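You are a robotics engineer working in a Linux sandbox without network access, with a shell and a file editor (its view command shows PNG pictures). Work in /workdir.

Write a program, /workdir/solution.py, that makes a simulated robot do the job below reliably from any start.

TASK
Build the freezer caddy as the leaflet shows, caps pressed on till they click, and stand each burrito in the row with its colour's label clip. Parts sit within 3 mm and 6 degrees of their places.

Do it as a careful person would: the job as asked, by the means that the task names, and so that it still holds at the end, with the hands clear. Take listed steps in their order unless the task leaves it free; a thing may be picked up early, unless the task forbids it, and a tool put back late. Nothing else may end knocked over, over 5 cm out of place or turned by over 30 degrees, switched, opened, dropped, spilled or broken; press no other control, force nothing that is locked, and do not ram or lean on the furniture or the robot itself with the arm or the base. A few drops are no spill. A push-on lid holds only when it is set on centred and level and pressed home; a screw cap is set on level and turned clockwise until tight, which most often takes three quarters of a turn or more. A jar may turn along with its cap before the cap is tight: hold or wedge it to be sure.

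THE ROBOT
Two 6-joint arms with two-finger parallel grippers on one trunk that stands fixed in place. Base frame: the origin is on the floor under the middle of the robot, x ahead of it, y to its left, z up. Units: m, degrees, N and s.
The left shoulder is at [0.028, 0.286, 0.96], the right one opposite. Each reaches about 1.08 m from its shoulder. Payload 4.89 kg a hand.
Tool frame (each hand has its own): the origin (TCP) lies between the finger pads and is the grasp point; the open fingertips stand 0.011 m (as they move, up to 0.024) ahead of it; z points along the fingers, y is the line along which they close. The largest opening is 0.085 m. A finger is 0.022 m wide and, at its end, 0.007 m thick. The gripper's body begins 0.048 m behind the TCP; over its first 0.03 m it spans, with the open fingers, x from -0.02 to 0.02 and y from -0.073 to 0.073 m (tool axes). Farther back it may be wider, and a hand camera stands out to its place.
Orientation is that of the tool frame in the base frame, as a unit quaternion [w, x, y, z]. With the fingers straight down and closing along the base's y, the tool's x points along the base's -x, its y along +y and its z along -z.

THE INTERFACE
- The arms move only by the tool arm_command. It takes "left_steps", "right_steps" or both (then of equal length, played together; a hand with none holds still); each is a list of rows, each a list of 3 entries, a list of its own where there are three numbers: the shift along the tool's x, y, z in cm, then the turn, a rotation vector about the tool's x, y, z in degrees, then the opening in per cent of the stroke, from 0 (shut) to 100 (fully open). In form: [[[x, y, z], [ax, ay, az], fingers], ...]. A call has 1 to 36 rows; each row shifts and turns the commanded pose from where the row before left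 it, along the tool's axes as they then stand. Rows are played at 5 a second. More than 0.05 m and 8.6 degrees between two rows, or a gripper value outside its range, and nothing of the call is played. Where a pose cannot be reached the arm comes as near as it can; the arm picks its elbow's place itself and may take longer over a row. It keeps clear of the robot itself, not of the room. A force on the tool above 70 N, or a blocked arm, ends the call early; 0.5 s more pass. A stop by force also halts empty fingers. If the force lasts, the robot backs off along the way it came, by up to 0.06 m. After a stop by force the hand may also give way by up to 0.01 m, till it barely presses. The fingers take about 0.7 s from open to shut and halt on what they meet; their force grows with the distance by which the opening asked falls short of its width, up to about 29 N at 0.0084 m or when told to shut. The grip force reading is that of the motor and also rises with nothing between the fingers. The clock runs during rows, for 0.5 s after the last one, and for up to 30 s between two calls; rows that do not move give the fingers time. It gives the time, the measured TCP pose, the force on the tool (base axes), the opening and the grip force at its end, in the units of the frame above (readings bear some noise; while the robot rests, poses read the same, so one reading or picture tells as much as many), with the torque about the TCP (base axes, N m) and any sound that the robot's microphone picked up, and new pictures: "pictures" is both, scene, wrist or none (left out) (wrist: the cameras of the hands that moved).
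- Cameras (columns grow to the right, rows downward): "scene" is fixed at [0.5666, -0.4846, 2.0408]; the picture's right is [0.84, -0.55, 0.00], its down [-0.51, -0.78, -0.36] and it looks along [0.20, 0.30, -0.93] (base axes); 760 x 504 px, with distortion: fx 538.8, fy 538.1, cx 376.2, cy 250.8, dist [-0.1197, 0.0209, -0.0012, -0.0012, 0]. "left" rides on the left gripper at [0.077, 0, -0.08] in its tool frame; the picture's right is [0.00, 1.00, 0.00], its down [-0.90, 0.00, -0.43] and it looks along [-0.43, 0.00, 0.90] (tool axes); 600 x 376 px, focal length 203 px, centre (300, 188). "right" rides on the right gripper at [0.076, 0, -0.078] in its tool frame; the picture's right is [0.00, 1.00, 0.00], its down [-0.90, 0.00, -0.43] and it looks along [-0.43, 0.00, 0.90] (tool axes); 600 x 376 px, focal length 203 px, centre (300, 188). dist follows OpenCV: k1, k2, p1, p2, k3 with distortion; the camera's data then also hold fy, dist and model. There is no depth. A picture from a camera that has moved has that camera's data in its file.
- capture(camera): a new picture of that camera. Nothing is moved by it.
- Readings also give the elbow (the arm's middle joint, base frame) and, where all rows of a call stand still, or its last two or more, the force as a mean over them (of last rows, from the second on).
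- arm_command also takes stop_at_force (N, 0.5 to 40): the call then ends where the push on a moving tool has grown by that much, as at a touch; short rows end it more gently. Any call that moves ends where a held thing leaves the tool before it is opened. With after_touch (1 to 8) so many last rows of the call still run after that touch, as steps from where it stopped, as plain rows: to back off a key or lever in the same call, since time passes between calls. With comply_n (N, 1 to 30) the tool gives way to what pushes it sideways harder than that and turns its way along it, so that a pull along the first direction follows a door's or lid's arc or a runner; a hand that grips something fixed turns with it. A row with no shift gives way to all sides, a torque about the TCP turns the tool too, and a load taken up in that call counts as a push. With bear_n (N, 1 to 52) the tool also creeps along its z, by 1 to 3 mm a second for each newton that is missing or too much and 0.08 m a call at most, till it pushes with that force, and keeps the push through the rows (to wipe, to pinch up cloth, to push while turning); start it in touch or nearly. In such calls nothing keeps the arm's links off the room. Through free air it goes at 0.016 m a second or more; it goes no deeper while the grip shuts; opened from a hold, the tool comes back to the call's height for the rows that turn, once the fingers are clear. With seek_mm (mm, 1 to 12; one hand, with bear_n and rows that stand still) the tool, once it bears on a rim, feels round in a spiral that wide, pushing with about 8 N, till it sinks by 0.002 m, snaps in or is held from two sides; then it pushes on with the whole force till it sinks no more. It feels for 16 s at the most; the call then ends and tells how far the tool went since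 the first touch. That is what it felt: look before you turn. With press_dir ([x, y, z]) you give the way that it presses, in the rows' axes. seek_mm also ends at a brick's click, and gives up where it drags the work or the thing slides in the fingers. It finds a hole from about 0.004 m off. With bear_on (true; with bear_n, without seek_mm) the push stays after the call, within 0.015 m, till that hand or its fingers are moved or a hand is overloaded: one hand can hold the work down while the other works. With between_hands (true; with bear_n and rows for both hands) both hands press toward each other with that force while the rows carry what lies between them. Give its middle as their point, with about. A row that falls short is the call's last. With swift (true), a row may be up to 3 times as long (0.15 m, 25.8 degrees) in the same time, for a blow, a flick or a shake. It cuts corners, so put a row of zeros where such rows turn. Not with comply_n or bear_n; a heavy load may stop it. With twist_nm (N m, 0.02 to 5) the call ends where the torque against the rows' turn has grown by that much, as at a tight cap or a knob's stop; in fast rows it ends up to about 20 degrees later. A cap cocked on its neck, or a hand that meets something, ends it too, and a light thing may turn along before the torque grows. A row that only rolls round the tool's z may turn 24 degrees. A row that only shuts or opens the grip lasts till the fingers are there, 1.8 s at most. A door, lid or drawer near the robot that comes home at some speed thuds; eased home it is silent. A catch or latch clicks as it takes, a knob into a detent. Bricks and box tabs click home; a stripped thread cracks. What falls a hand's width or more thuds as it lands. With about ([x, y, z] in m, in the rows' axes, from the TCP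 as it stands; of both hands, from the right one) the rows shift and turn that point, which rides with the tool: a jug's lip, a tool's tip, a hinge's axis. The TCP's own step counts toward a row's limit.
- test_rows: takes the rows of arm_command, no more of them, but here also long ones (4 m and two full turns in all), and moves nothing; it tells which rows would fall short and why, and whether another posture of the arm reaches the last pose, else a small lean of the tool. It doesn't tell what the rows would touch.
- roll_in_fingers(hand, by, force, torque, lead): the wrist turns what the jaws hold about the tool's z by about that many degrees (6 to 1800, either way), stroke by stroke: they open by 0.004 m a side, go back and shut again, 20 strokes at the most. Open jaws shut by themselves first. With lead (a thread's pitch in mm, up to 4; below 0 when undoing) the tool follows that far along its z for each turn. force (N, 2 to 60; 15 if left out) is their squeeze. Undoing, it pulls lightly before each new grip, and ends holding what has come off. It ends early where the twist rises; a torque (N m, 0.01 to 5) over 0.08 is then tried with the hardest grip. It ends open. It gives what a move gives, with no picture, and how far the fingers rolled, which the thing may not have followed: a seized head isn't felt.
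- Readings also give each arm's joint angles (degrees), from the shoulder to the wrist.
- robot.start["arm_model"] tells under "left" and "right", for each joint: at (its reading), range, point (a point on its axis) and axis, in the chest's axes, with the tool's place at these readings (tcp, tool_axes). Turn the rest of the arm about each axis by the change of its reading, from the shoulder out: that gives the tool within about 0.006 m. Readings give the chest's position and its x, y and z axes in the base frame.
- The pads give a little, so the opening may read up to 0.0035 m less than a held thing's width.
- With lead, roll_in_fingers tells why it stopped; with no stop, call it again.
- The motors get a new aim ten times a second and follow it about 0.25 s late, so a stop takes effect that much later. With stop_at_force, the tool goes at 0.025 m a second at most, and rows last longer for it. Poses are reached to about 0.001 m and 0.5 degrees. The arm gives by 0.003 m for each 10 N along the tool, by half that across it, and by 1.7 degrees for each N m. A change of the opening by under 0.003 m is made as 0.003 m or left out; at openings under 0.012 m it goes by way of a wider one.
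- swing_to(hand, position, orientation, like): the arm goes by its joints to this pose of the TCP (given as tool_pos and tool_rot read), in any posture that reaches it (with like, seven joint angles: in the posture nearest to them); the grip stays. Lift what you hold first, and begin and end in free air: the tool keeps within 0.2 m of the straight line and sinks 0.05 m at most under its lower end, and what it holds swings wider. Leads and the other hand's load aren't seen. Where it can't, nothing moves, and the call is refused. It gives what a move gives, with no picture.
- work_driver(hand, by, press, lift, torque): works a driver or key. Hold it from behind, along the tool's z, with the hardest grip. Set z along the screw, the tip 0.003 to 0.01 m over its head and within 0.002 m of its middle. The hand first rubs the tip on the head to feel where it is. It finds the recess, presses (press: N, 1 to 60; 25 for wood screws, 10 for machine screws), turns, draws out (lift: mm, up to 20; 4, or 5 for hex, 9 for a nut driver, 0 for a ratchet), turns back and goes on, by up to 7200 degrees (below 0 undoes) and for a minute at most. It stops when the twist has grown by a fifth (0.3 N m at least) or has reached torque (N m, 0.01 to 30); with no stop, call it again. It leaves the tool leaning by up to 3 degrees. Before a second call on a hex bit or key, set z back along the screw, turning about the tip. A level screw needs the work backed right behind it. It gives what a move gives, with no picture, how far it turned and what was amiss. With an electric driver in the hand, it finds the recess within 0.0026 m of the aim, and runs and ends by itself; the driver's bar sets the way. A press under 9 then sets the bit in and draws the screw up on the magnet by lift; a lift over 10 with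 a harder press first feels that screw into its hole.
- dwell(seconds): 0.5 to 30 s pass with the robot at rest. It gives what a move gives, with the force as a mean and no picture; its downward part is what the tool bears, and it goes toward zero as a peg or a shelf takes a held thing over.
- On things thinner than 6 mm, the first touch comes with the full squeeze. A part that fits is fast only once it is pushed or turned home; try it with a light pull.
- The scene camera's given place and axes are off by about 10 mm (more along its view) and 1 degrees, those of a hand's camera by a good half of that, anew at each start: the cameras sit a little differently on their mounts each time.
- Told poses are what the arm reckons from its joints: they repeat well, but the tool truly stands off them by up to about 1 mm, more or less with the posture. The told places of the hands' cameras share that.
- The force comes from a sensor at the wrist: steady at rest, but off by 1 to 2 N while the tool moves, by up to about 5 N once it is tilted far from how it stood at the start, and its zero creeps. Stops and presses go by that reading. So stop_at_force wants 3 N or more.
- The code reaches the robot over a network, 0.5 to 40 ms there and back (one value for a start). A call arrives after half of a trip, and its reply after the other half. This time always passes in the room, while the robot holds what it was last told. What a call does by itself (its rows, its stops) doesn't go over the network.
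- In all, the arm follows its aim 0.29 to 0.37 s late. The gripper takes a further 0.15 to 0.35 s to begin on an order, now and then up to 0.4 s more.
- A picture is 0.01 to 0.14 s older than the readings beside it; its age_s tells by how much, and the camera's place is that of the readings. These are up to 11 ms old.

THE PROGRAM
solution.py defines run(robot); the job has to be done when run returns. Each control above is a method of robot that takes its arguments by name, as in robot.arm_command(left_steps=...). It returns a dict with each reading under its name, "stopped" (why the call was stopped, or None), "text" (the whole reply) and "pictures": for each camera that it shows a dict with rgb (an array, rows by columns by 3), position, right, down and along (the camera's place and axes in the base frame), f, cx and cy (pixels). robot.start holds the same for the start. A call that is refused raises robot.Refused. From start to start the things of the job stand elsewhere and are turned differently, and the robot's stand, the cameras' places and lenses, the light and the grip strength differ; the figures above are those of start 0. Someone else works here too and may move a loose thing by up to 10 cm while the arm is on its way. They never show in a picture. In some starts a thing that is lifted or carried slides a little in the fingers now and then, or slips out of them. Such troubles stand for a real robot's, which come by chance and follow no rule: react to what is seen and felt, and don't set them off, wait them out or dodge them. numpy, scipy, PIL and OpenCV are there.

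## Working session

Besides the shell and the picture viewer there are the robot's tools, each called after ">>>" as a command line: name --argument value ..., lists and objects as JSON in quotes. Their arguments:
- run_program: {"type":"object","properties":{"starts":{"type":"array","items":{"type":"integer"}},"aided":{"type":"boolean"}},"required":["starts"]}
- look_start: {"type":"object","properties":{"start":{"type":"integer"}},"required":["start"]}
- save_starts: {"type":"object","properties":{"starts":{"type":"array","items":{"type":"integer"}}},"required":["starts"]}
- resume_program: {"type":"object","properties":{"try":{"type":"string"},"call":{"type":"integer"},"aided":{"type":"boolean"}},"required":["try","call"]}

Start 0 reads:
time_s: 0.0
left_tool_pos: [0.5341, 0.1707, 1.1732]
left_tool_rot: [0.0, 0.0, 1.0, 0.0]
left_wrist_force: [0.0, 0.0, 0.0]
left_wrist_torque: [0.0, 0.0, 0.0]
left_finger_gap: 0.0853
left_finger_force: 0.0
left_joint angles: [13.2, 3.8, 0.0, 81.7, 85.4, 90.0, 13.3]
left_elbow: [0.086, 0.4069, 1.3838]
right_tool_pos: [0.5042, -0.2448, 1.1705]
right_tool_rot: [0.0, 0.0, 1.0, 0.0]
right_wrist_force: [0.0, 0.0, 0.0]
right_wrist_torque: [0.0, 0.0, 0.0]
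right_finger_gap: 0.0853
right_finger_force: 0.1
right_joint angles: [5.2, -4.4, 0.0, 90.2, 85.8, 90.0, 5.2]
right_elbow: [0.027, -0.416, 1.3841]
chest position: [-0.0, -0.0, 0.9601]
chest axes: [[1.0, 0.0002, 0.0], [-0.0002, 1.0, 0.0], [0.0, 0.0, 1.0]]
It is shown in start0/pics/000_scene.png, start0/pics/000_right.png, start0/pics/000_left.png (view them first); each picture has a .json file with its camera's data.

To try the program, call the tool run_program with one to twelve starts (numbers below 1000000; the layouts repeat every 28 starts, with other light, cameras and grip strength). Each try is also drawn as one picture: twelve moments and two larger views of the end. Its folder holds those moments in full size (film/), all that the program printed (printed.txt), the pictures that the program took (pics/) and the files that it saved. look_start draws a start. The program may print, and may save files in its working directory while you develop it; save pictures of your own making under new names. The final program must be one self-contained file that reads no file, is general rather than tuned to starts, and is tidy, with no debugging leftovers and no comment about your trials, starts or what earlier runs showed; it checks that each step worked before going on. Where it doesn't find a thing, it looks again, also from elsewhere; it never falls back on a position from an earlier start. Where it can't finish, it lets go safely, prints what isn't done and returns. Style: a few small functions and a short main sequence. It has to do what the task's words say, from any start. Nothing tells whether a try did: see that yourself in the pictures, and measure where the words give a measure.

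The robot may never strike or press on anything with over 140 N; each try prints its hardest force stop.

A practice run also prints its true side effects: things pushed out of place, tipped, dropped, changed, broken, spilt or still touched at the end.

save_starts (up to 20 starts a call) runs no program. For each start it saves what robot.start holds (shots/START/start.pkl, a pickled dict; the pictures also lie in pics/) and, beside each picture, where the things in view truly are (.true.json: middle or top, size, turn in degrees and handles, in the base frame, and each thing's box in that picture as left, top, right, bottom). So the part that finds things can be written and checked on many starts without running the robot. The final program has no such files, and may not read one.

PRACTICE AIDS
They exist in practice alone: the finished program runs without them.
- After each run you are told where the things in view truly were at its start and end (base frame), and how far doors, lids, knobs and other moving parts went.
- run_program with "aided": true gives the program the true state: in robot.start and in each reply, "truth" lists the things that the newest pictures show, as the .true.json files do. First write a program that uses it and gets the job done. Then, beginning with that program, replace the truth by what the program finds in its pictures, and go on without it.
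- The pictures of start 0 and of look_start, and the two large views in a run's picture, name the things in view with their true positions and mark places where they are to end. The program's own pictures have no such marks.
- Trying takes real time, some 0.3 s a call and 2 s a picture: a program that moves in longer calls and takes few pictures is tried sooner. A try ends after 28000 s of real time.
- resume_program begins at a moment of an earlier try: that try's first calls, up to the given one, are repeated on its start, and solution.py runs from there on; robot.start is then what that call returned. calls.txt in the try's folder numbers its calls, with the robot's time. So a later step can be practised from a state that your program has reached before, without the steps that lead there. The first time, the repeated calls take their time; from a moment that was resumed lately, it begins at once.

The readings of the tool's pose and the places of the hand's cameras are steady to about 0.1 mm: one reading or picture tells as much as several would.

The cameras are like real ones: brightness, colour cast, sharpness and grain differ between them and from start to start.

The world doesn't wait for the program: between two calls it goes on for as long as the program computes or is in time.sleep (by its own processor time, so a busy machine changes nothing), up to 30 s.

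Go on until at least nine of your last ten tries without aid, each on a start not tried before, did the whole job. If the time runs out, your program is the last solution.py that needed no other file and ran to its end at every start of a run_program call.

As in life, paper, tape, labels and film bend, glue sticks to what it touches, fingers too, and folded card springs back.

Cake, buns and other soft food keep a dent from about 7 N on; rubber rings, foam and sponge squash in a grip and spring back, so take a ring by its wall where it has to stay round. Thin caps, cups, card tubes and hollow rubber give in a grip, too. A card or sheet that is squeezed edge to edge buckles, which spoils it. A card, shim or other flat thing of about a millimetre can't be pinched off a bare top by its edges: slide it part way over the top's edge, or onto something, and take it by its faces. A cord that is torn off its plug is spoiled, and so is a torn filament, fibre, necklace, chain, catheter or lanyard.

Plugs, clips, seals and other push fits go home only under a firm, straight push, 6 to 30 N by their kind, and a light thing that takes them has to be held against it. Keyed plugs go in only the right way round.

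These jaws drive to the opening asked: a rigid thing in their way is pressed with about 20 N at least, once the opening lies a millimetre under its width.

```bash
cd /workdir; ls -laR . | head -50; cat start0/pics/*.json; nproc; free -g; python3 -V; pip list 2>/dev/null
```

```text
.:
total 16
drwxr-xr-x  4 agent agent 4096 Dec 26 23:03 .
drwxr-xr-x 22 root  root  4096 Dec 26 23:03 ..
drwxr-xr-x  2 agent agent 4096 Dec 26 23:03 pics
drwxr-xr-x  3 agent agent 4096 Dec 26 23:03 start0

./pics:
total 8
drwxr-xr-x 2 agent agent 4096 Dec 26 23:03 .
drwxr-xr-x 4 agent agent 4096 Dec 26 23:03 ..

./start0:
total 12
drwxr-xr-x 3 agent agent 4096 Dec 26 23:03 .
drwxr-xr-x 4 agent agent 4096 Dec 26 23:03 ..
drwxr-xr-x 2 agent agent 4096 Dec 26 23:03 pics

./start0/pics:
total 1192
drwxr-xr-x 2 agent agent   4096 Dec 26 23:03 .
drwxr-xr-x 3 agent agent   4096 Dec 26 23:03 ..
-rw-r--r-- 1 agent agent    194 Jan  1  1970 000_left.json
-rw-r--r-- 1 agent agent 357990 Jan  1  1970 000_left.png
-rw-r--r-- 1 agent agent    193 Jan  1  1970 000_right.json
-rw-r--r-- 1 agent agent 344948 Jan  1  1970 000_right.png
-rw-r--r-- 1 agent agent    279 Jan  1  1970 000_scene.json
-rw-r--r-- 1 agent agent 489029 Jan  1  1970 000_scene.png
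{"position": [0.4565, 0.1702, 1.2533], "right": [-0.0005, 1.0, -0.0001], "down": [0.9027, 0.0005, 0.4303], "along": [0.4303, 0.0001, -0.9027], "f": 203.3, "cx": 300.0, "cy": 188.0, "age_s": 0.1}{"position": [0.4274, -0.2446, 1.2484], "right": [0.0001, 1.0, -0.0001], "down": [0.9023, -0.0, 0.431], "along": [0.431, -0.0002, -0.9023], "f": 203.3, "cx": 300.0, "cy": 188.0, "age_s": 0.098}{"position": [0.5666, -0.4846, 2.0408], "right": [0.8364, -0.5481, 0.0], "down": [-0.5121, -0.7815, -0.3564], "along": [0.1954, 0.2981, -0.9343], "f": 538.8, "cx": 376.2, "cy": 250.8, "fy": 538.1, "dist": [-0.1197, 0.0209, -0.0012, -0.0012, 0], "model": "radial", "age_s": 0.116}2
               total        used        free      shared  buff/cache   available
Mem:               3           0           3           0           0           3
Swap:              0           0           0
Python 3.13.15
```

View /workdir/start0/pics/000_scene.png

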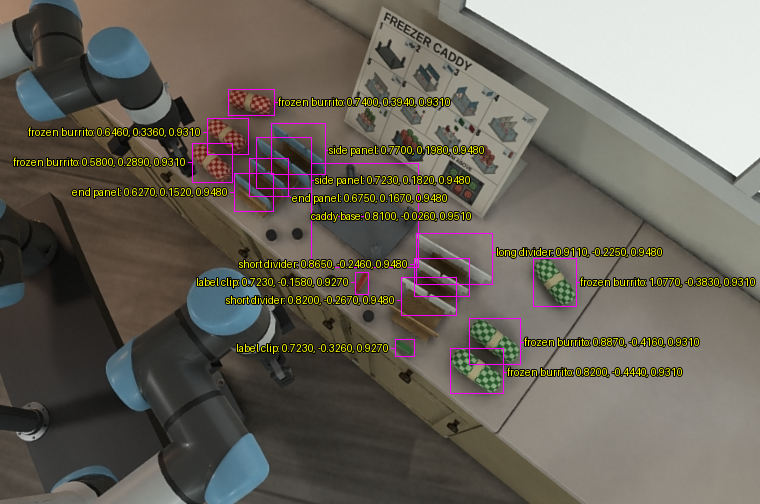

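View /workdir/start0/pics/000_right.png

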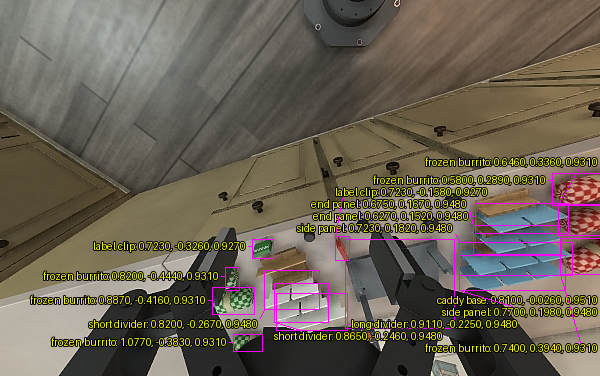

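View /workdir/start0/pics/000_left.png

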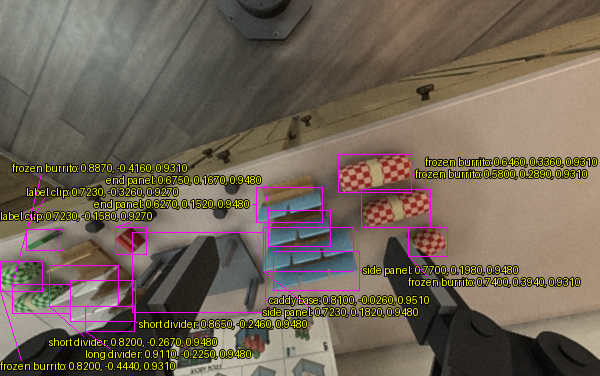

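>>> save_starts --starts '[0,1,2,3,4,5,6,7,8,9,10,11,12,13]'

```text
shots/0: start.pkl, pics/000_scene.true.json, pics/000_right.true.json, pics/000_left.true.json
shots/1: start.pkl, pics/000_scene.true.json, pics/000_right.true.json, pics/000_left.true.json
shots/2: start.pkl, pics/000_scene.true.json, pics/000_right.true.json, pics/000_left.true.json
shots/3: start.pkl, pics/000_scene.true.json, pics/000_right.true.json, pics/000_left.true.json
shots/4: start.pkl, pics/000_scene.true.json, pics/000_right.true.json, pics/000_left.true.json
shots/5: start.pkl, pics/000_scene.true.json, pics/000_right.true.json, pics/000_left.true.json
shots/6: start.pkl, pics/000_scene.true.json, pics/000_right.true.json, pics/000_left.true.json
shots/7: start.pkl, pics/000_scene.true.json, pics/000_right.true.json, pics/000_left.true.json
shots/8: start.pkl, pics/000_scene.true.json, pics/000_right.true.json, pics/000_left.true.json
shots/9: start.pkl, pics/000_scene.true.json, pics/000_right.true.json, pics/000_left.true.json
shots/10: start.pkl, pics/000_scene.true.json, pics/000_right.true.json, pics/000_left.true.json
shots/11: start.pkl, pics/000_scene.true.json, pics/000_right.true.json, pics/000_left.true.json
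shots/12: start.pkl, pics/000_scene.true.json, pics/000_right.true.json, pics/000_left.true.json
shots/13: start.pkl, pics/000_scene.true.json, pics/000_right.true.json, pics/000_left.true.json
```

```bash
cd /workdir; ls -R shots | head -30; ls pics | head; python3 -c "
import numpy, scipy, cv2, PIL; print(numpy.__version__, scipy.__version__, cv2.__version__, PIL.__version__)"; python3 -c "import matplotlib"; python3 -c "import numba"; which gcc cc g++
```

```text
shots:
0
1
10
11
12
13
2
3
4
5
6
7
8
9

shots/0:
pics
start.pkl

shots/0/pics:
000_left.json
000_left.png
000_left.true.json
000_right.json
000_right.png
000_right.true.json
000_scene.json
000_scene.png
000_scene.true.json
2.3.5 1.16.1 4.12.0 12.3.0Traceback (most recent call last):
  File "<string>", line 1, in <module>
    import matplotlib
ModuleNotFoundError: No module named 'matplotlib'
Traceback (most recent call last):
  File "<string>", line 1, in <module>
    import numba
ModuleNotFoundError: No module named 'numba'
which: no gcc in (/usr/local/sbin:/usr/local/bin:/usr/sbin:/usr/bin:/sbin:/bin)
which: no cc in (/usr/local/sbin:/usr/local/bin:/usr/sbin:/usr/bin:/sbin:/bin)
which: no g++ in (/usr/local/sbin:/usr/local/bin:/usr/sbin:/usr/bin:/sbin:/bin)
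```

```bash
cd /workdir; cat shots/0/pics/000_scene.true.json; echo; python3 -c "
import pickle
d=pickle.load(open('shots/0/start.pkl','rb'))
for k,v in d.items():
    if k=='pictures':
        for c,p in v.items(): print(c,{a:(b.shape if hasattr(b,'shape') else b) for a,b in p.items()})
    else: print(k,v)
"
```

```text
{"time_s": 0.0, "things": [{"name": "caddy base", "centre": [0.81, -0.026, 0.951], "size": [0.2, 0.144, 0.081], "yaw": -72.0, "tilt": 0, "foot_top_z": [0.91, 0.991], "box": [311, 163, 418, 267]}, {"name": "side panel", "centre": [0.723, 0.182, 0.948], "size": [0.161, 0.004, 0.06], "yaw": -72.0, "tilt": 0, "foot_top_z": [0.918, 0.978], "box": [256, 137, 311, 188]}, {"name": "end panel", "centre": [0.627, 0.152, 0.948], "size": [0.105, 0.004, 0.06], "yaw": -72.0, "tilt": 0, "foot_top_z": [0.918, 0.978], "box": [234, 173, 273, 211]}, {"name": "short divider", "centre": [0.82, -0.267, 0.948], "size": [0.128, 0.004, 0.06], "yaw": -66.0, "tilt": 0, "foot_top_z": [0.918, 0.978], "box": [401, 277, 456, 315]}, {"name": "side panel", "centre": [0.77, 0.198, 0.948], "size": [0.161, 0.004, 0.06], "yaw": -72.0, "tilt": 0, "foot_top_z": [0.918, 0.978], "box": [271, 123, 325, 174]}, {"name": "end panel", "centre": [0.675, 0.167, 0.948], "size": [0.105, 0.004, 0.06], "yaw": -72.0, "tilt": 0, "foot_top_z": [0.918, 0.978], "box": [249, 158, 288, 196]}, {"name": "short divider", "centre": [0.865, -0.246, 0.948], "size": [0.128, 0.004, 0.06], "yaw": -66.0, "tilt": 0, "foot_top_z": [0.918, 0.978], "box": [414, 258, 469, 296]}, {"name": "long divider", "centre": [0.911, -0.225, 0.948], "size": [0.184, 0.004, 0.06], "yaw": -66.0, "tilt": 0, "foot_top_z": [0.918, 0.978], "box": [416, 233, 492, 284]}, {"name": "label clip", "centre": [0.723, -0.158, 0.927], "size": [0.04, 0.01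, 0.034], "yaw": 28.0, "tilt": 0, "foot_top_z": [0.91, 0.944], "box": [355, 272, 368, 294]}, {"name": "frozen burrito", "centre": [0.58, 0.289, 0.931], "size": [0.042, 0.042, 0.11], "yaw": 14.0, "tilt": 90, "foot_top_z": [0.91, 0.952], "box": [192, 143, 232, 182]}, {"name": "frozen burrito", "centre": [0.646, 0.336, 0.931], "size": [0.042, 0.042, 0.11], "yaw": 19.0, "tilt": 90, "foot_top_z": [0.91, 0.952], "box": [207, 118, 248, 154]}, {"name": "frozen burrito", "centre": [0.74, 0.394, 0.931], "size": [0.042, 0.042, 0.11], "yaw": 41.0, "tilt": 90, "foot_top_z": [0.91, 0.952], "box": [228, 89, 274, 115]}, {"name": "label clip", "centre": [0.723, -0.326, 0.927], "size": [0.04, 0.01, 0.034], "yaw": -66.0, "tilt": 0, "foot_top_z": [0.91, 0.944], "box": [395, 339, 414, 356]}, {"name": "frozen burrito", "centre": [0.82, -0.444, 0.931], "size": [0.042, 0.042, 0.11], "yaw": 19.0, "tilt": 90, "foot_top_z": [0.91, 0.952], "box": [450, 348, 503, 393]}, {"name": "frozen burrito", "centre": [0.887, -0.416, 0.931], "size": [0.042, 0.042, 0.11], "yaw": -161.0, "tilt": 90, "foot_top_z": [0.91, 0.952], "box": [469, 318, 520, 364]}, {"name": "frozen burrito", "centre": [1.077, -0.383, 0.931], "size": [0.042, 0.042, 0.11], "yaw": 177.0, "tilt": 90, "foot_top_z": [0.91, 0.952], "box": [533, 258, 576, 306]}]}
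stopped None
text time_s: 0.0
left_tool_pos: [0.5341, 0.1707, 1.1732]
left_tool_rot: [0.0, 0.0, 1.0, 0.0]
left_wrist_force: [0.0, 0.0, 0.0]
left_wrist_torque: [0.0, 0.0, 0.0]
left_finger_gap: 0.0853
left_finger_force: 0.0
left_joint angles: [13.2, 3.8, 0.0, 81.7, 85.4, 90.0, 13.3]
left_elbow: [0.086, 0.4069, 1.3838]
right_tool_pos: [0.5042, -0.2448, 1.1705]
right_tool_rot: [0.0, 0.0, 1.0, 0.0]
right_wrist_force: [0.0, 0.0, 0.0]
right_wrist_torque: [0.0, 0.0, 0.0]
right_finger_gap: 0.0853
right_finger_force: 0.1
right_joint angles: [5.2, -4.4, 0.0, 90.2, 85.8, 90.0, 5.2]
right_elbow: [0.027, -0.416, 1.3841]
chest position: [-0.0, -0.0, 0.9601]
chest axes: [[1.0, 0.0002, 0.0], [-0.0002, 1.0, 0.0], [0.0, 0.0, 1.0]]
time_s 0.0
left_tool_pos [0.5341, 0.1707, 1.1732]
left_tool_rot [0.0, 0.0, 1.0, 0.0]
left_wrist_force [0.0, 0.0, 0.0]
left_wrist_torque [0.0, 0.0, 0.0]
left_finger_gap 0.0853
left_finger_force 0.0
left_joint angles [13.2, 3.8, 0.0, 81.7, 85.4, 90.0, 13.3]
left_elbow [0.086, 0.4069, 1.3838]
right_tool_pos [0.5042, -0.2448, 1.1705]
right_tool_rot [0.0, 0.0, 1.0, 0.0]
right_wrist_force [0.0, 0.0, 0.0]
right_wrist_torque [0.0, 0.0, 0.0]
right_finger_gap 0.0853
right_finger_force 0.1
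right_joint angles [5.2, -4.4, 0.0, 90.2, 85.8, 90.0, 5.2]
right_elbow [0.027, -0.416, 1.3841]
chest position [-0.0, -0.0, 0.9601]
chest axes [[1.0, 0.0002, 0.0], [-0.0002, 1.0, 0.0], [0.0, 0.0, 1.0]]
scene {'position': (3,), 'right': (3,), 'down': (3,), 'along': (3,), 'f': 538.8, 'cx': 376.2, 'cy': 250.8, 'fy': 538.1, 'dist': (5,), 'model': 'radial', 'age_s': 0.116, 'rgb': (504, 760, 3)}
right {'position': (3,), 'right': (3,), 'down': (3,), 'along': (3,), 'f': 203.3, 'cx': 300.0, 'cy': 188.0, 'age_s': 0.098, 'rgb': (376, 600, 3)}
left {'position': (3,), 'right': (3,), 'down': (3,), 'along': (3,), 'f': 203.3, 'cx': 300.0, 'cy': 188.0, 'age_s': 0.1, 'rgb': (376, 600, 3)}
arm_model {'left': {'at': [13.25, 3.78, 0.0, 81.68, 85.44, 90.01, 13.28], 'range': [[-170.0, 170.0], [-95.0, 112.0], [0.0, 0.0], [2.0, 164.0], [-66.0, 273.0], [-170.0, 170.0], [-175.0, 175.0]], 'point': [[0.06, 0.42, 0.0], [0.0284, 0.2857, 0.0], [0.0284, 0.2857, 0.0], [0.0856, 0.4068, 0.4241], [0.466, 0.3172, 0.4551], [0.4369, 0.1936, 0.4551], [0.5342, 0.1707, 0.3551]], 'axis': [[0.0, 0.0, -1.0], [0.2292, 0.9734, 0.0], [0.0, 0.0, 0.0], [0.2292, 0.9734, 0.0], [-0.2292, -0.9734, 0.0], [0.9734, -0.2292, -0.0003], [0.0003, -0.0002, 1.0]], 'slides': [False, False, False, False, False, False, False], 'tcp': [0.5342, 0.1707, 0.213], 'tool_axes': [[-1.0, -0.0005, 0.0003], [-0.0005, 1.0, 0.0002], [-0.0003, 0.0002, -1.0]]}, 'right': {'at': [5.21, -4.43, 0.0, 90.24, 85.81, 90.0, 5.21], 'range': [[-170.0, 170.0], [-95.0, 112.0], [0.0, 0.0], [2.0, 164.0], [-66.0, 273.0], [-170.0, 170.0], [-175.0, 175.0]], 'point': [[0.06, -0.42, 0.0], [0.0475, -0.2826, 0.0], [0.0475, -0.2826, 0.0], [0.0267, -0.416, 0.4237], [0.416, -0.3805, 0.4524], [0.4045, -0.254, 0.4524], [0.5041, -0.2449, 0.3524]], 'axis': [[0.0, 0.0, 1.0], [-0.0909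, 0.9959, 0.0], [0.0, 0.0, 0.0], [-0.0909, 0.9959, 0.0], [0.0909, -0.9959, 0.0], [-0.9959, -0.0909, -0.0001], [0.0001, 0.0, -1.0]], 'slides': [False, False, False, False, False, False, False], 'tcp': [0.5041, -0.2449, 0.2104], 'tool_axes': [[-1.0, -0.0001, -0.0001], [-0.0001, 1.0, 0.0], [0.0001, 0.0, -1.0]]}}
```

```bash
cd /workdir; mkdir -p v; python3 -c "
import cv2
im=cv2.imread('shots/0/pics/000_scene.png')
cv2.imwrite('v/a.png',cv2.resize(im[0:420,160:620],None,fx=3,fy=3,interpolation=cv2.INTER_CUBIC))
"
```

```text
(no output)
```

View /workdir/v/a.png

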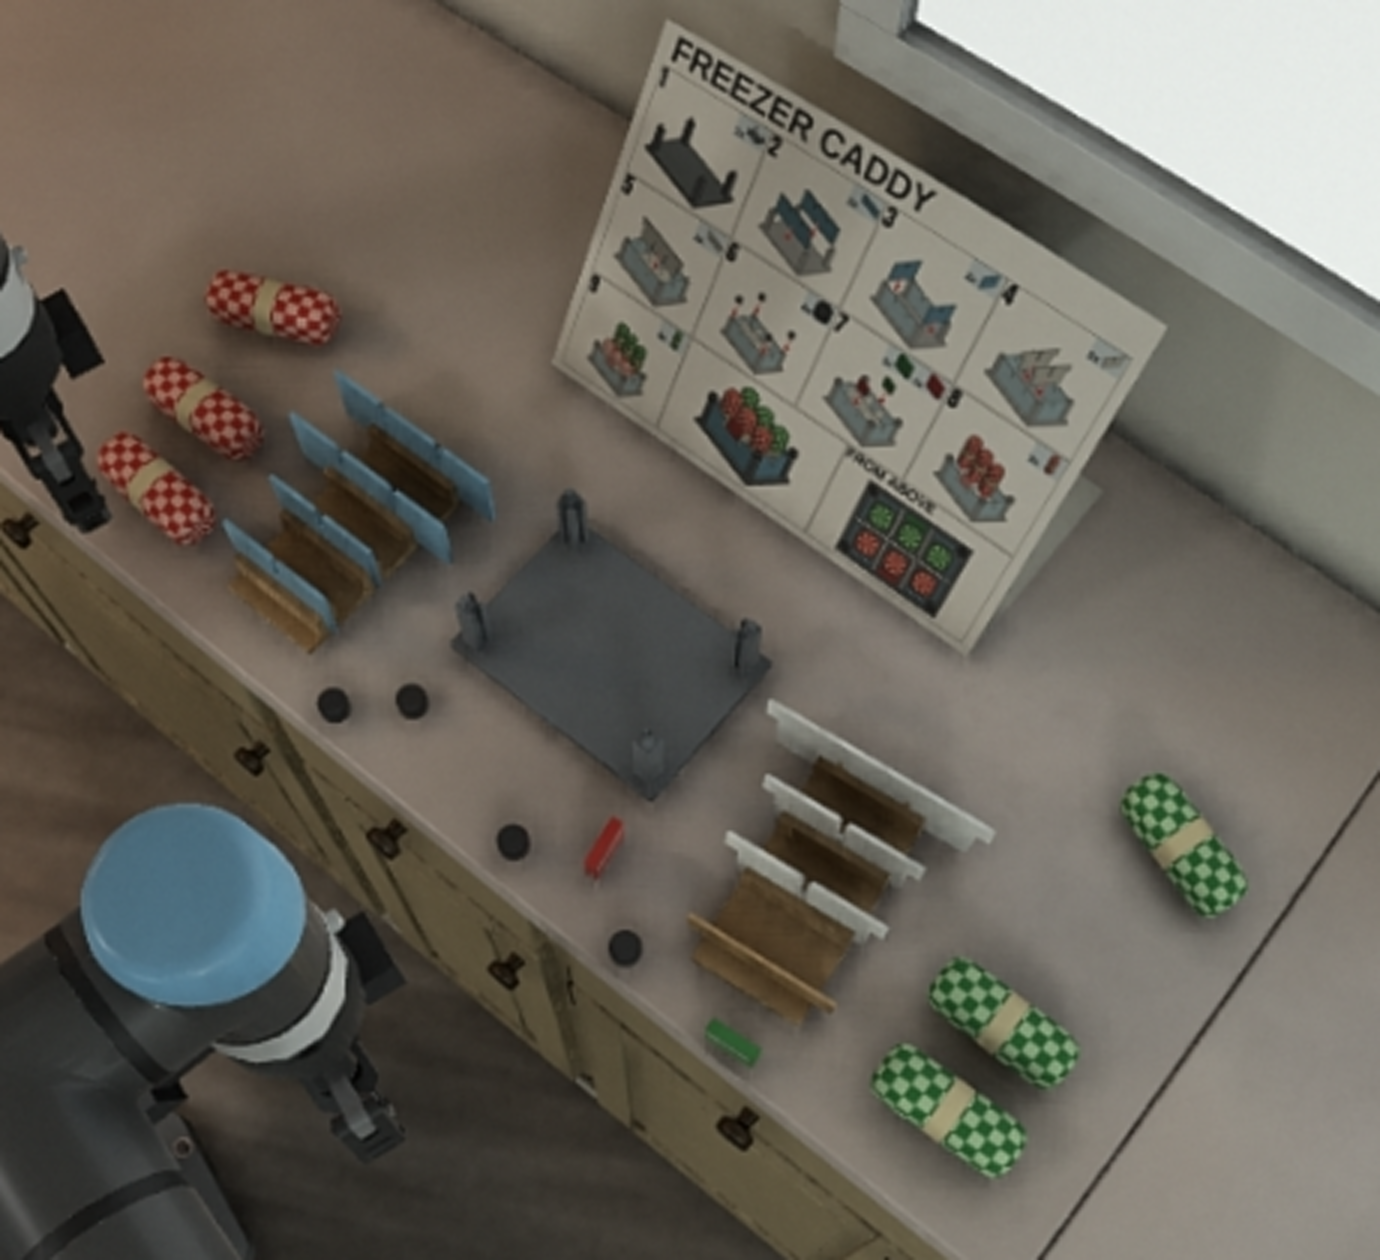

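>>> save_starts --starts '[14,15,16,17,18,19,20,21,22,23,24,25,26,27]'

```text
shots/14: start.pkl, pics/000_scene.true.json, pics/000_right.true.json, pics/000_left.true.json
shots/15: start.pkl, pics/000_scene.true.json, pics/000_right.true.json, pics/000_left.true.json
shots/16: start.pkl, pics/000_scene.true.json, pics/000_right.true.json, pics/000_left.true.json
shots/17: start.pkl, pics/000_scene.true.json, pics/000_right.true.json, pics/000_left.true.json
shots/18: start.pkl, pics/000_scene.true.json, pics/000_right.true.json, pics/000_left.true.json
shots/19: start.pkl, pics/000_scene.true.json, pics/000_right.true.json, pics/000_left.true.json
shots/20: start.pkl, pics/000_scene.true.json, pics/000_right.true.json, pics/000_left.true.json
shots/21: start.pkl, pics/000_scene.true.json, pics/000_right.true.json, pics/000_left.true.json
shots/22: start.pkl, pics/000_scene.true.json, pics/000_right.true.json, pics/000_left.true.json
shots/23: start.pkl, pics/000_scene.true.json, pics/000_right.true.json, pics/000_left.true.json
shots/24: start.pkl, pics/000_scene.true.json, pics/000_right.true.json, pics/000_left.true.json
shots/25: start.pkl, pics/000_scene.true.json, pics/000_right.true.json, pics/000_left.true.json
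shots/26: start.pkl, pics/000_scene.true.json, pics/000_right.true.json, pics/000_left.true.json
shots/27: start.pkl, pics/000_scene.true.json, pics/000_right.true.json, pics/000_left.true.json
```

```bash
cd /workdir; python3 -c "
import cv2, numpy as np
for k in range(0,28,6):
    ims=[cv2.imread(f'shots/{s}/pics/000_scene.png') if s<28 else np.zeros((504,760,3),np.uint8) for s in range(k,k+6)]
    for i,im in enumerate(ims): cv2.putText(im,str(k+i),(10,30),0,1,(0,255,255),2)
    cv2.imwrite(f'v/m{k}.png',np.vstack([np.hstack(ims[i:i+2]) for i in (0,2,4)]))
"
```

```text
(no output)
```

View /workdir/v/m0.png

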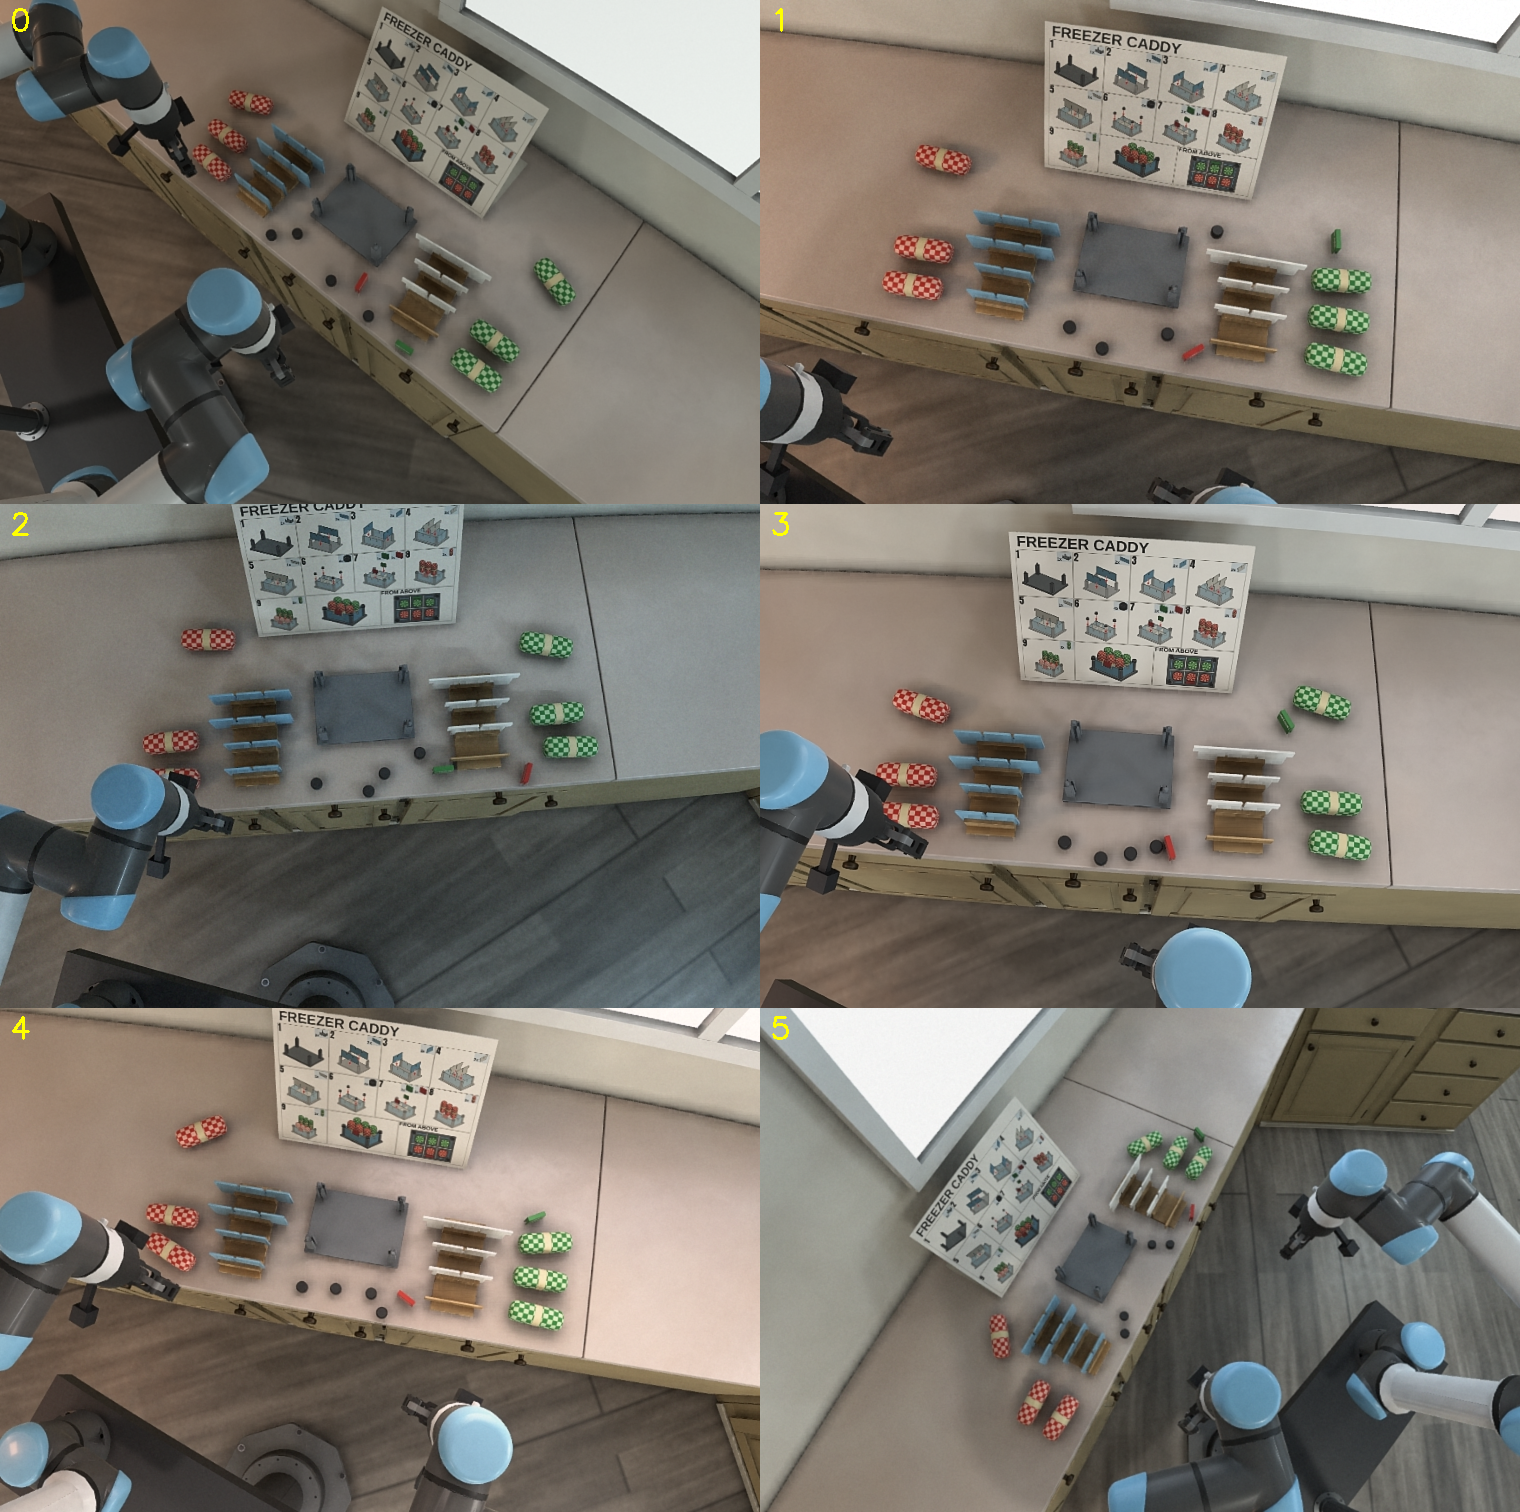

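View /workdir/v/m6.png

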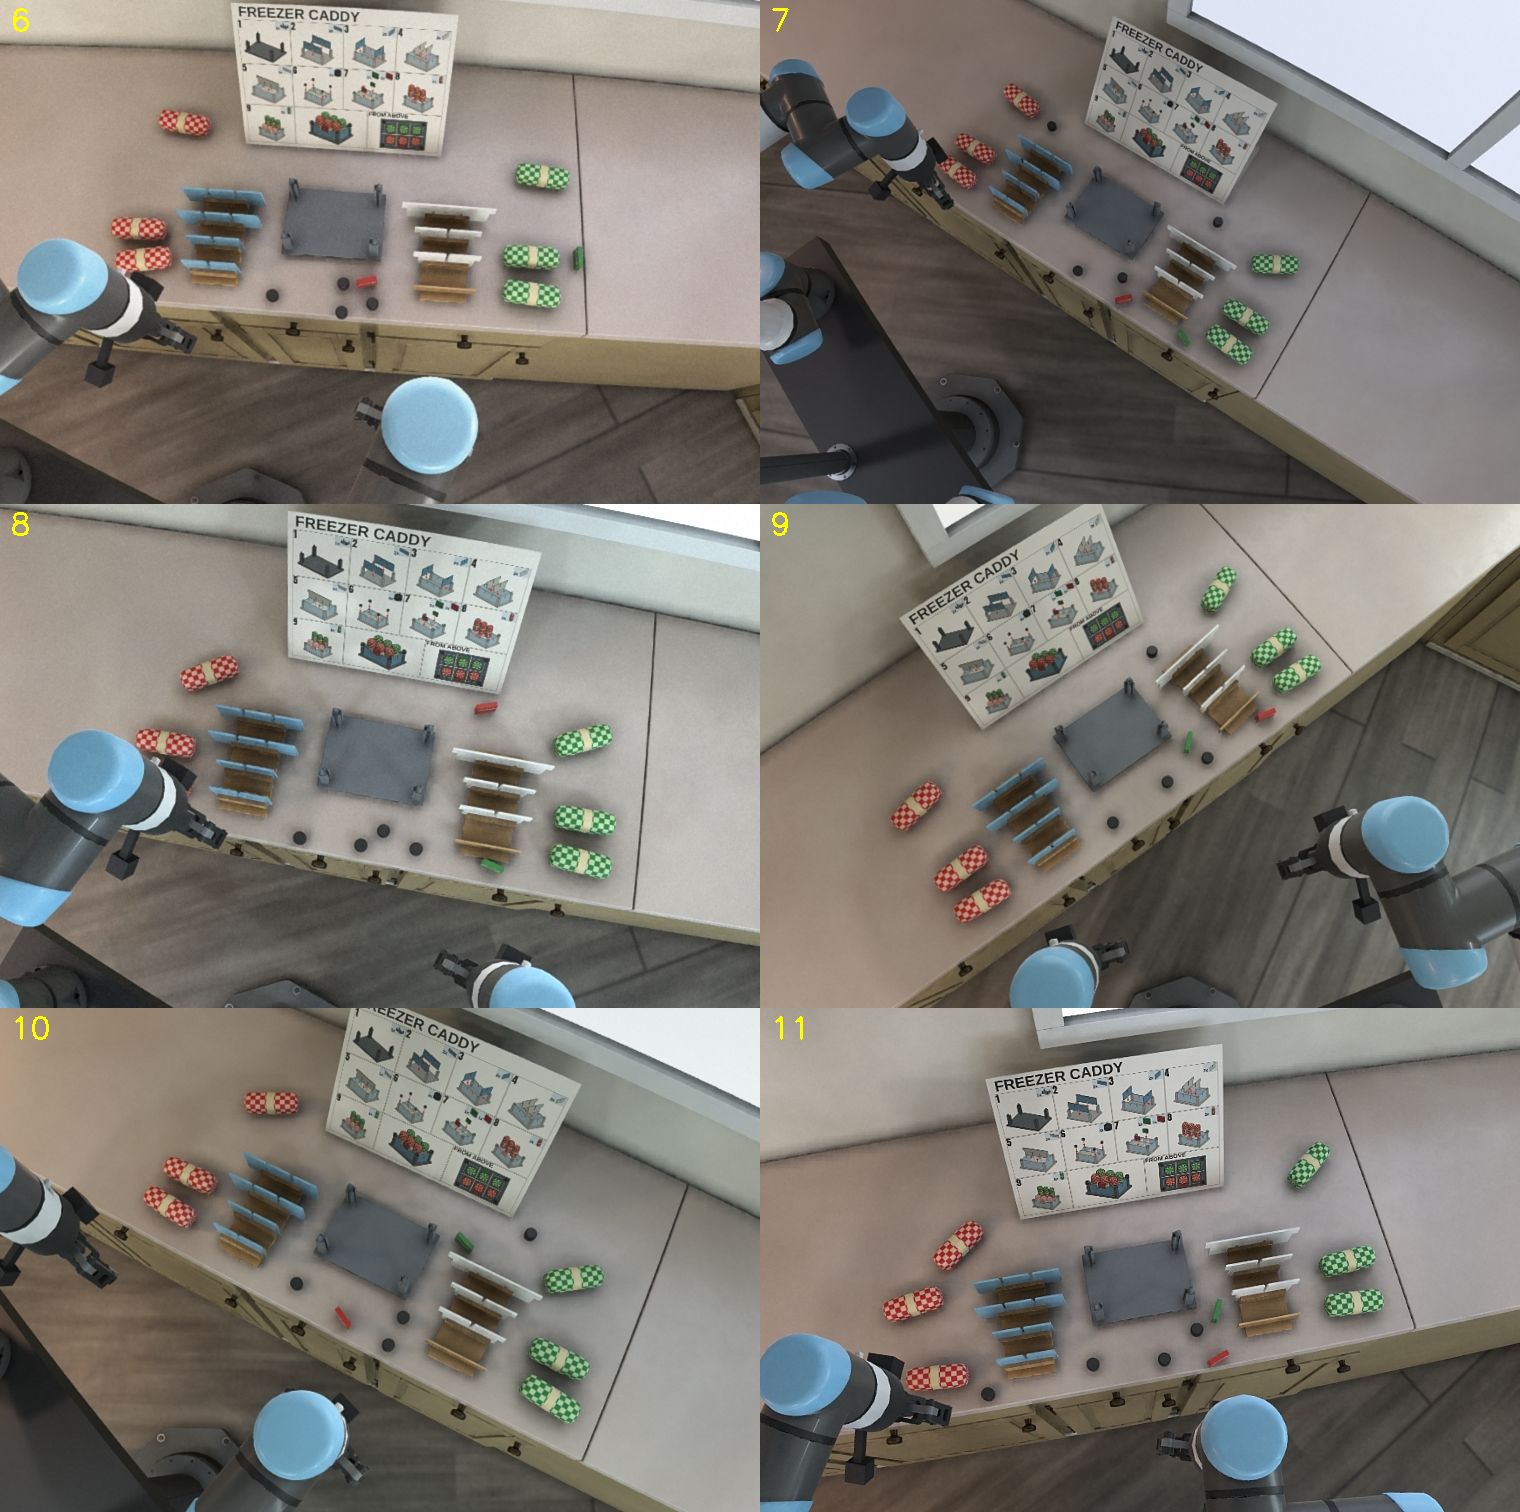

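```bash
cd /workdir; cat > tr.py <<'E'
import json,pickle,numpy as np
def truth(s):
    out={}
    for c in ('scene','left','right'):
        for t in json.load(open(f'shots/{s}/pics/000_{c}.true.json'))['things']:
            out[(t['name'],tuple(t['centre']))]=t
    return list(out.values())
def start(s): return pickle.load(open(f'shots/{s}/start.pkl','rb'))
E
python3 -c "
from tr import *
for s in range(28):
    T=truth(s); d=start(s)
    b=[t for t in T if t['name']=='caddy base'][0]
    print(s,len(T),b['centre'],b['size'],b['yaw'],'cam',d['pictures']['scene']['position'],d['pictures']['scene']['f'],d['left_tool_pos'],d['right_tool_pos'],d['chest position'], d['pictures']['left']['f'],d['pictures']['right']['f'],d['pictures']['left']['rgb'].shape)
print(set((t['name'],tuple(t['size'])) for s in range(28) for t in truth(s)))
"
```

```text
0 16 [0.81, -0.026, 0.951] [0.2, 0.144, 0.081] -72.0 cam [ 0.5666 -0.4846  2.0408] 538.8 [0.5341, 0.1707, 1.1732] [0.5042, -0.2448, 1.1705] [-0.0, -0.0, 0.9601] 203.3 203.3 (376, 600, 3)
1 16 [0.81, -0.026, 0.951] [0.2, 0.144, 0.081] -72.0 cam [ 0.4827 -0.2014  2.0149] 617.3 [0.3657, 0.1302, 1.2615] [0.4718, -0.3026, 1.2499] [-0.0002, 0.0, 0.9601] 203.3 203.3 (376, 600, 3)
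2 16 [0.81, 0.045, 0.951] [0.2, 0.144, 0.081] -72.0 cam [ 0.4862 -0.0523  2.1562] 617.3 [0.5038, 0.2464, 1.1715] [0.3552, -0.626, 1.2504] [-0.0001, -0.0001, 0.9601] 203.3 203.3 (376, 600, 3)
3 16 [0.775, 0.08, 0.951] [0.2, 0.144, 0.081] -72.0 cam [ 0.4305 -0.0682  2.004 ] 617.3 [0.4763, 0.2948, 1.2048] [0.4562, -0.1313, 1.2133] [-0.0001, 0.0001, 0.9601] 203.3 203.3 (376, 600, 3)
4 16 [0.775, 0.08, 0.951] [0.2, 0.144, 0.081] -72.0 cam [ 0.5403 -0.1076  2.002 ] 537.1 [0.4885, 0.2753, 1.2314] [0.5106, -0.2314, 1.1551] [-0.0001, -0.0001, 0.9601] 203.3 203.3 (376, 600, 3)
5 16 [0.81, -0.026, 0.951] [0.2, 0.144, 0.081] -72.0 cam [0.4563 0.158  1.9914] 419.4 [0.3831, 0.0631, 1.2024] [0.458, -0.3229, 1.1561] [0.0001, -0.0001, 0.96] 203.3 203.3 (376, 600, 3)
6 16 [0.81, -0.026, 0.951] [0.2, 0.144, 0.081] -72.0 cam [ 0.4426 -0.2605  1.996 ] 572.0 [0.4661, 0.086, 1.184] [0.4733, -0.3006, 1.2404] [-0.0001, -0.0001, 0.9599] 203.3 203.3 (376, 600, 3)
7 16 [0.81, 0.045, 0.951] [0.2, 0.144, 0.081] -72.0 cam [ 0.5411 -0.3534  2.149 ] 544.2 [0.514, 0.2237, 1.1913] [0.387, -0.5994, 1.1903] [0.0001, -0.0003, 0.9599] 203.3 203.3 (376, 600, 3)
8 16 [0.775, 0.08, 0.951] [0.2, 0.144, 0.081] -72.0 cam [ 0.529  -0.0546  2.0399] 617.3 [0.5103, 0.2315, 1.2194] [0.5138, -0.2243, 1.1704] [-0.0, 0.0, 0.9602] 203.3 203.3 (376, 600, 3)
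9 16 [0.846, -0.061, 0.951] [0.2, 0.144, 0.081] -72.0 cam [0.5114 0.0032 2.0408] 566.8 [0.4623, 0.1042, 1.2013] [0.4903, -0.2724, 1.2151] [-0.0001, -0.0002, 0.96] 203.3 203.3 (376, 600, 3)
10 16 [0.81, -0.026, 0.951] [0.2, 0.144, 0.081] -72.0 cam [ 0.5512 -0.2811  1.9868] 589.0 [0.4426, 0.1707, 1.2265] [0.5097, -0.2326, 1.177] [-0.0002, 0.0, 0.96] 203.3 203.3 (376, 600, 3)
11 16 [0.846, -0.061, 0.951] [0.2, 0.144, 0.081] -72.0 cam [ 0.4543 -0.1124  2.0327] 617.3 [0.5192, 0.2109, 1.2157] [0.5236, -0.2002, 1.1886] [-0.0, -0.0002, 0.9601] 203.3 203.3 (376, 600, 3)
12 16 [0.846, -0.061, 0.951] [0.2, 0.144, 0.081] -72.0 cam [ 0.4434 -0.0315  2.0049] 614.7 [0.5207, 0.2076, 1.1861] [0.4892, -0.2732, 1.2333] [0.0, 0.0, 0.96] 203.3 203.3 (376, 600, 3)
13 16 [0.81, -0.026, 0.951] [0.2, 0.144, 0.081] -72.0 cam [4.3410e-01 2.0000e-04 1.9721e+00] 563.9 [0.4281, 0.2042, 1.25] [0.4444, -0.1654, 1.2161] [0.0001, -0.0001, 0.9602] 203.3 203.3 (376, 600, 3)
14 16 [0.81, 0.116, 0.951] [0.2, 0.144, 0.081] -72.0 cam [ 0.4732 -0.0185  2.179 ] 520.9 [0.51, 0.2313, 1.1872] [0.3995, -0.5783, 1.1849] [-0.0, 0.0001, 0.9602] 203.3 203.3 (376, 600, 3)
15 16 [0.81, -0.026, 0.951] [0.2, 0.144, 0.081] -72.0 cam [ 0.5713 -0.4219  2.0039] 490.4 [0.4603, 0.1135, 1.2001] [0.4752, -0.2959, 1.2018] [-0.0001, 0.0, 0.9598] 203.3 203.3 (376, 600, 3)
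16 16 [0.846, -0.061, 0.951] [0.2, 0.144, 0.081] -72.0 cam [ 0.55   -0.0769  2.0116] 607.4 [0.521, 0.2071, 1.2135] [0.4381, -0.1816, 1.2531] [0.0001, -0.0, 0.9601] 203.3 203.3 (376, 600, 3)
17 16 [0.775, 0.08, 0.951] [0.2, 0.144, 0.081] -72.0 cam [ 0.3983 -0.0705  1.9928] 617.3 [0.4192, 0.2215, 1.2531] [0.444, -0.165, 1.2372] [-0.0001, -0.0002, 0.9599] 203.3 203.3 (376, 600, 3)
18 16 [0.843, 0.005, 0.951] [0.2, 0.144, 0.081] -69.0 cam [ 0.5945 -0.188   2.008 ] 498.0 [0.4403, 0.1767, 1.2316] [0.4873, -0.2768, 1.1769] [0.0, -0.0001, 0.9601] 203.3 203.3 (376, 600, 3)
19 16 [0.846, 0.08, 0.951] [0.2, 0.144, 0.081] -72.0 cam [0.5441 0.0606 2.0547] 590.6 [0.4642, 0.314, 1.196] [0.4477, -0.1565, 1.2194] [0.0, -0.0, 0.9601] 203.3 203.3 (376, 600, 3)
20 16 [0.775, 0.151, 0.951] [0.2, 0.144, 0.081] -72.0 cam [ 0.4929 -0.4214  1.8364] 521.4 [0.4823, 0.3552, 1.1943] [0.4646, -0.096, 1.181] [0.0, -0.0001, 0.96] 203.3 203.3 (376, 600, 3)
21 16 [0.81, -0.026, 0.951] [0.2, 0.144, 0.081] -72.0 cam [ 0.5508 -0.4581  2.0021] 449.7 [0.3803, 0.0788, 1.2211] [0.488, -0.2752, 1.2399] [-0.0, -0.0, 0.9602] 203.3 203.3 (376, 600, 3)
22 16 [0.81, 0.045, 0.951] [0.2, 0.144, 0.081] -72.0 cam [ 0.5421 -0.3332  2.0137] 532.3 [0.5795, 0.3332, 1.1828] [0.4439, -0.1664, 1.2351] [-0.0001, 0.0, 0.9602] 203.3 203.3 (376, 600, 3)
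23 16 [0.81, 0.045, 0.951] [0.2, 0.144, 0.081] -72.0 cam [ 0.3845 -0.0341  2.1361] 617.3 [0.4853, 0.2803, 1.1571] [0.3604, -0.6183, 1.2375] [-0.0, -0.0002, 0.9598] 203.3 203.3 (376, 600, 3)
24 16 [0.81, 0.045, 0.951] [0.2, 0.144, 0.081] -72.0 cam [ 0.5477 -0.1672  2.0277] 539.4 [0.503, 0.2472, 1.1991] [0.521, -0.2062, 1.1585] [-0.0001, -0.0, 0.96] 203.3 203.3 (376, 600, 3)
25 16 [0.846, -0.061, 0.951] [0.2, 0.144, 0.081] -72.0 cam [ 0.6739 -0.4628  1.9712] 462.9 [0.3699, 0.1187, 1.2543] [0.5143, -0.2223, 1.1974] [-0.0001, -0.0, 0.9602] 203.3 203.3 (376, 600, 3)
26 16 [0.775, 0.08, 0.951] [0.2, 0.144, 0.081] -72.0 cam [ 0.4954 -0.1777  1.9841] 617.3 [0.4265, 0.2079, 1.2461] [0.455, -0.1324, 1.2098] [0.0, -0.0001, 0.96] 203.3 203.3 (376, 600, 3)
27 16 [0.81, 0.045, 0.951] [0.2, 0.144, 0.081] -72.0 cam [ 0.575  -0.1523  2.028 ] 541.2 [0.4743, 0.2986, 1.2329] [0.3776, -0.0883, 1.2436] [0.0001, -0.0001, 0.9601] 203.3 203.3 (376, 600, 3)
{('long divider', (0.184, 0.004, 0.06)), ('end panel', (0.105, 0.004, 0.06)), ('label clip', (0.04, 0.01, 0.034)), ('side panel', (0.161, 0.004, 0.06)), ('caddy base', (0.2, 0.144, 0.081)), ('frozen burrito', (0.042, 0.042, 0.11)), ('short divider', (0.128, 0.004, 0.06))}
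```

```bash
cd /workdir; python3 -c "
import cv2, numpy as np
from tr import *
# top-down rectified views in base-of-caddy frame
tiles=[]
for s in range(28):
    d=start(s); p=d['pictures']['scene']; T=truth(s)
    b=[t for t in T if t['name']=='caddy base'][0]
    a=np.radians(18); c=np.array(b['centre'][:2])
    u,v=np.meshgrid(np.arange(-0.55,0.55,0.002),np.arange(0.30,-0.22,-0.002))
    X=c[0]+v*np.cos(a)+u*np.sin(a); Y=c[1]+v*np.sin(a)-u*np.cos(a)
    P=np.stack([X,Y,np.full_like(X,0.925)],-1)-p['position']
    x=P@p['right']/(P@p['along']); y=P@p['down']/(P@p['along'])
    k=p['dist']; r2=x*x+y*y; f=1+k[0]*r2+k[1]*r2*r2
    im=cv2.remap(p['rgb'][...,::-1].copy(),(x*f*p['f']+p['cx']).astype('f4'),(y*f*p['fy']+p['cy']).astype('f4'),cv2.INTER_LINEAR)
    cv2.putText(im,str(s),(10,30),0,1,(0,255,255),2)
    tiles.append(im)
tiles+= [tiles[0]*0]*2
for k in (0,15):
    cv2.imwrite(f'v/t{k}.png',np.vstack([np.hstack(tiles[k+i:k+i+3]) for i in range(0,15,3)]))
"
```

```text
(no output)
```

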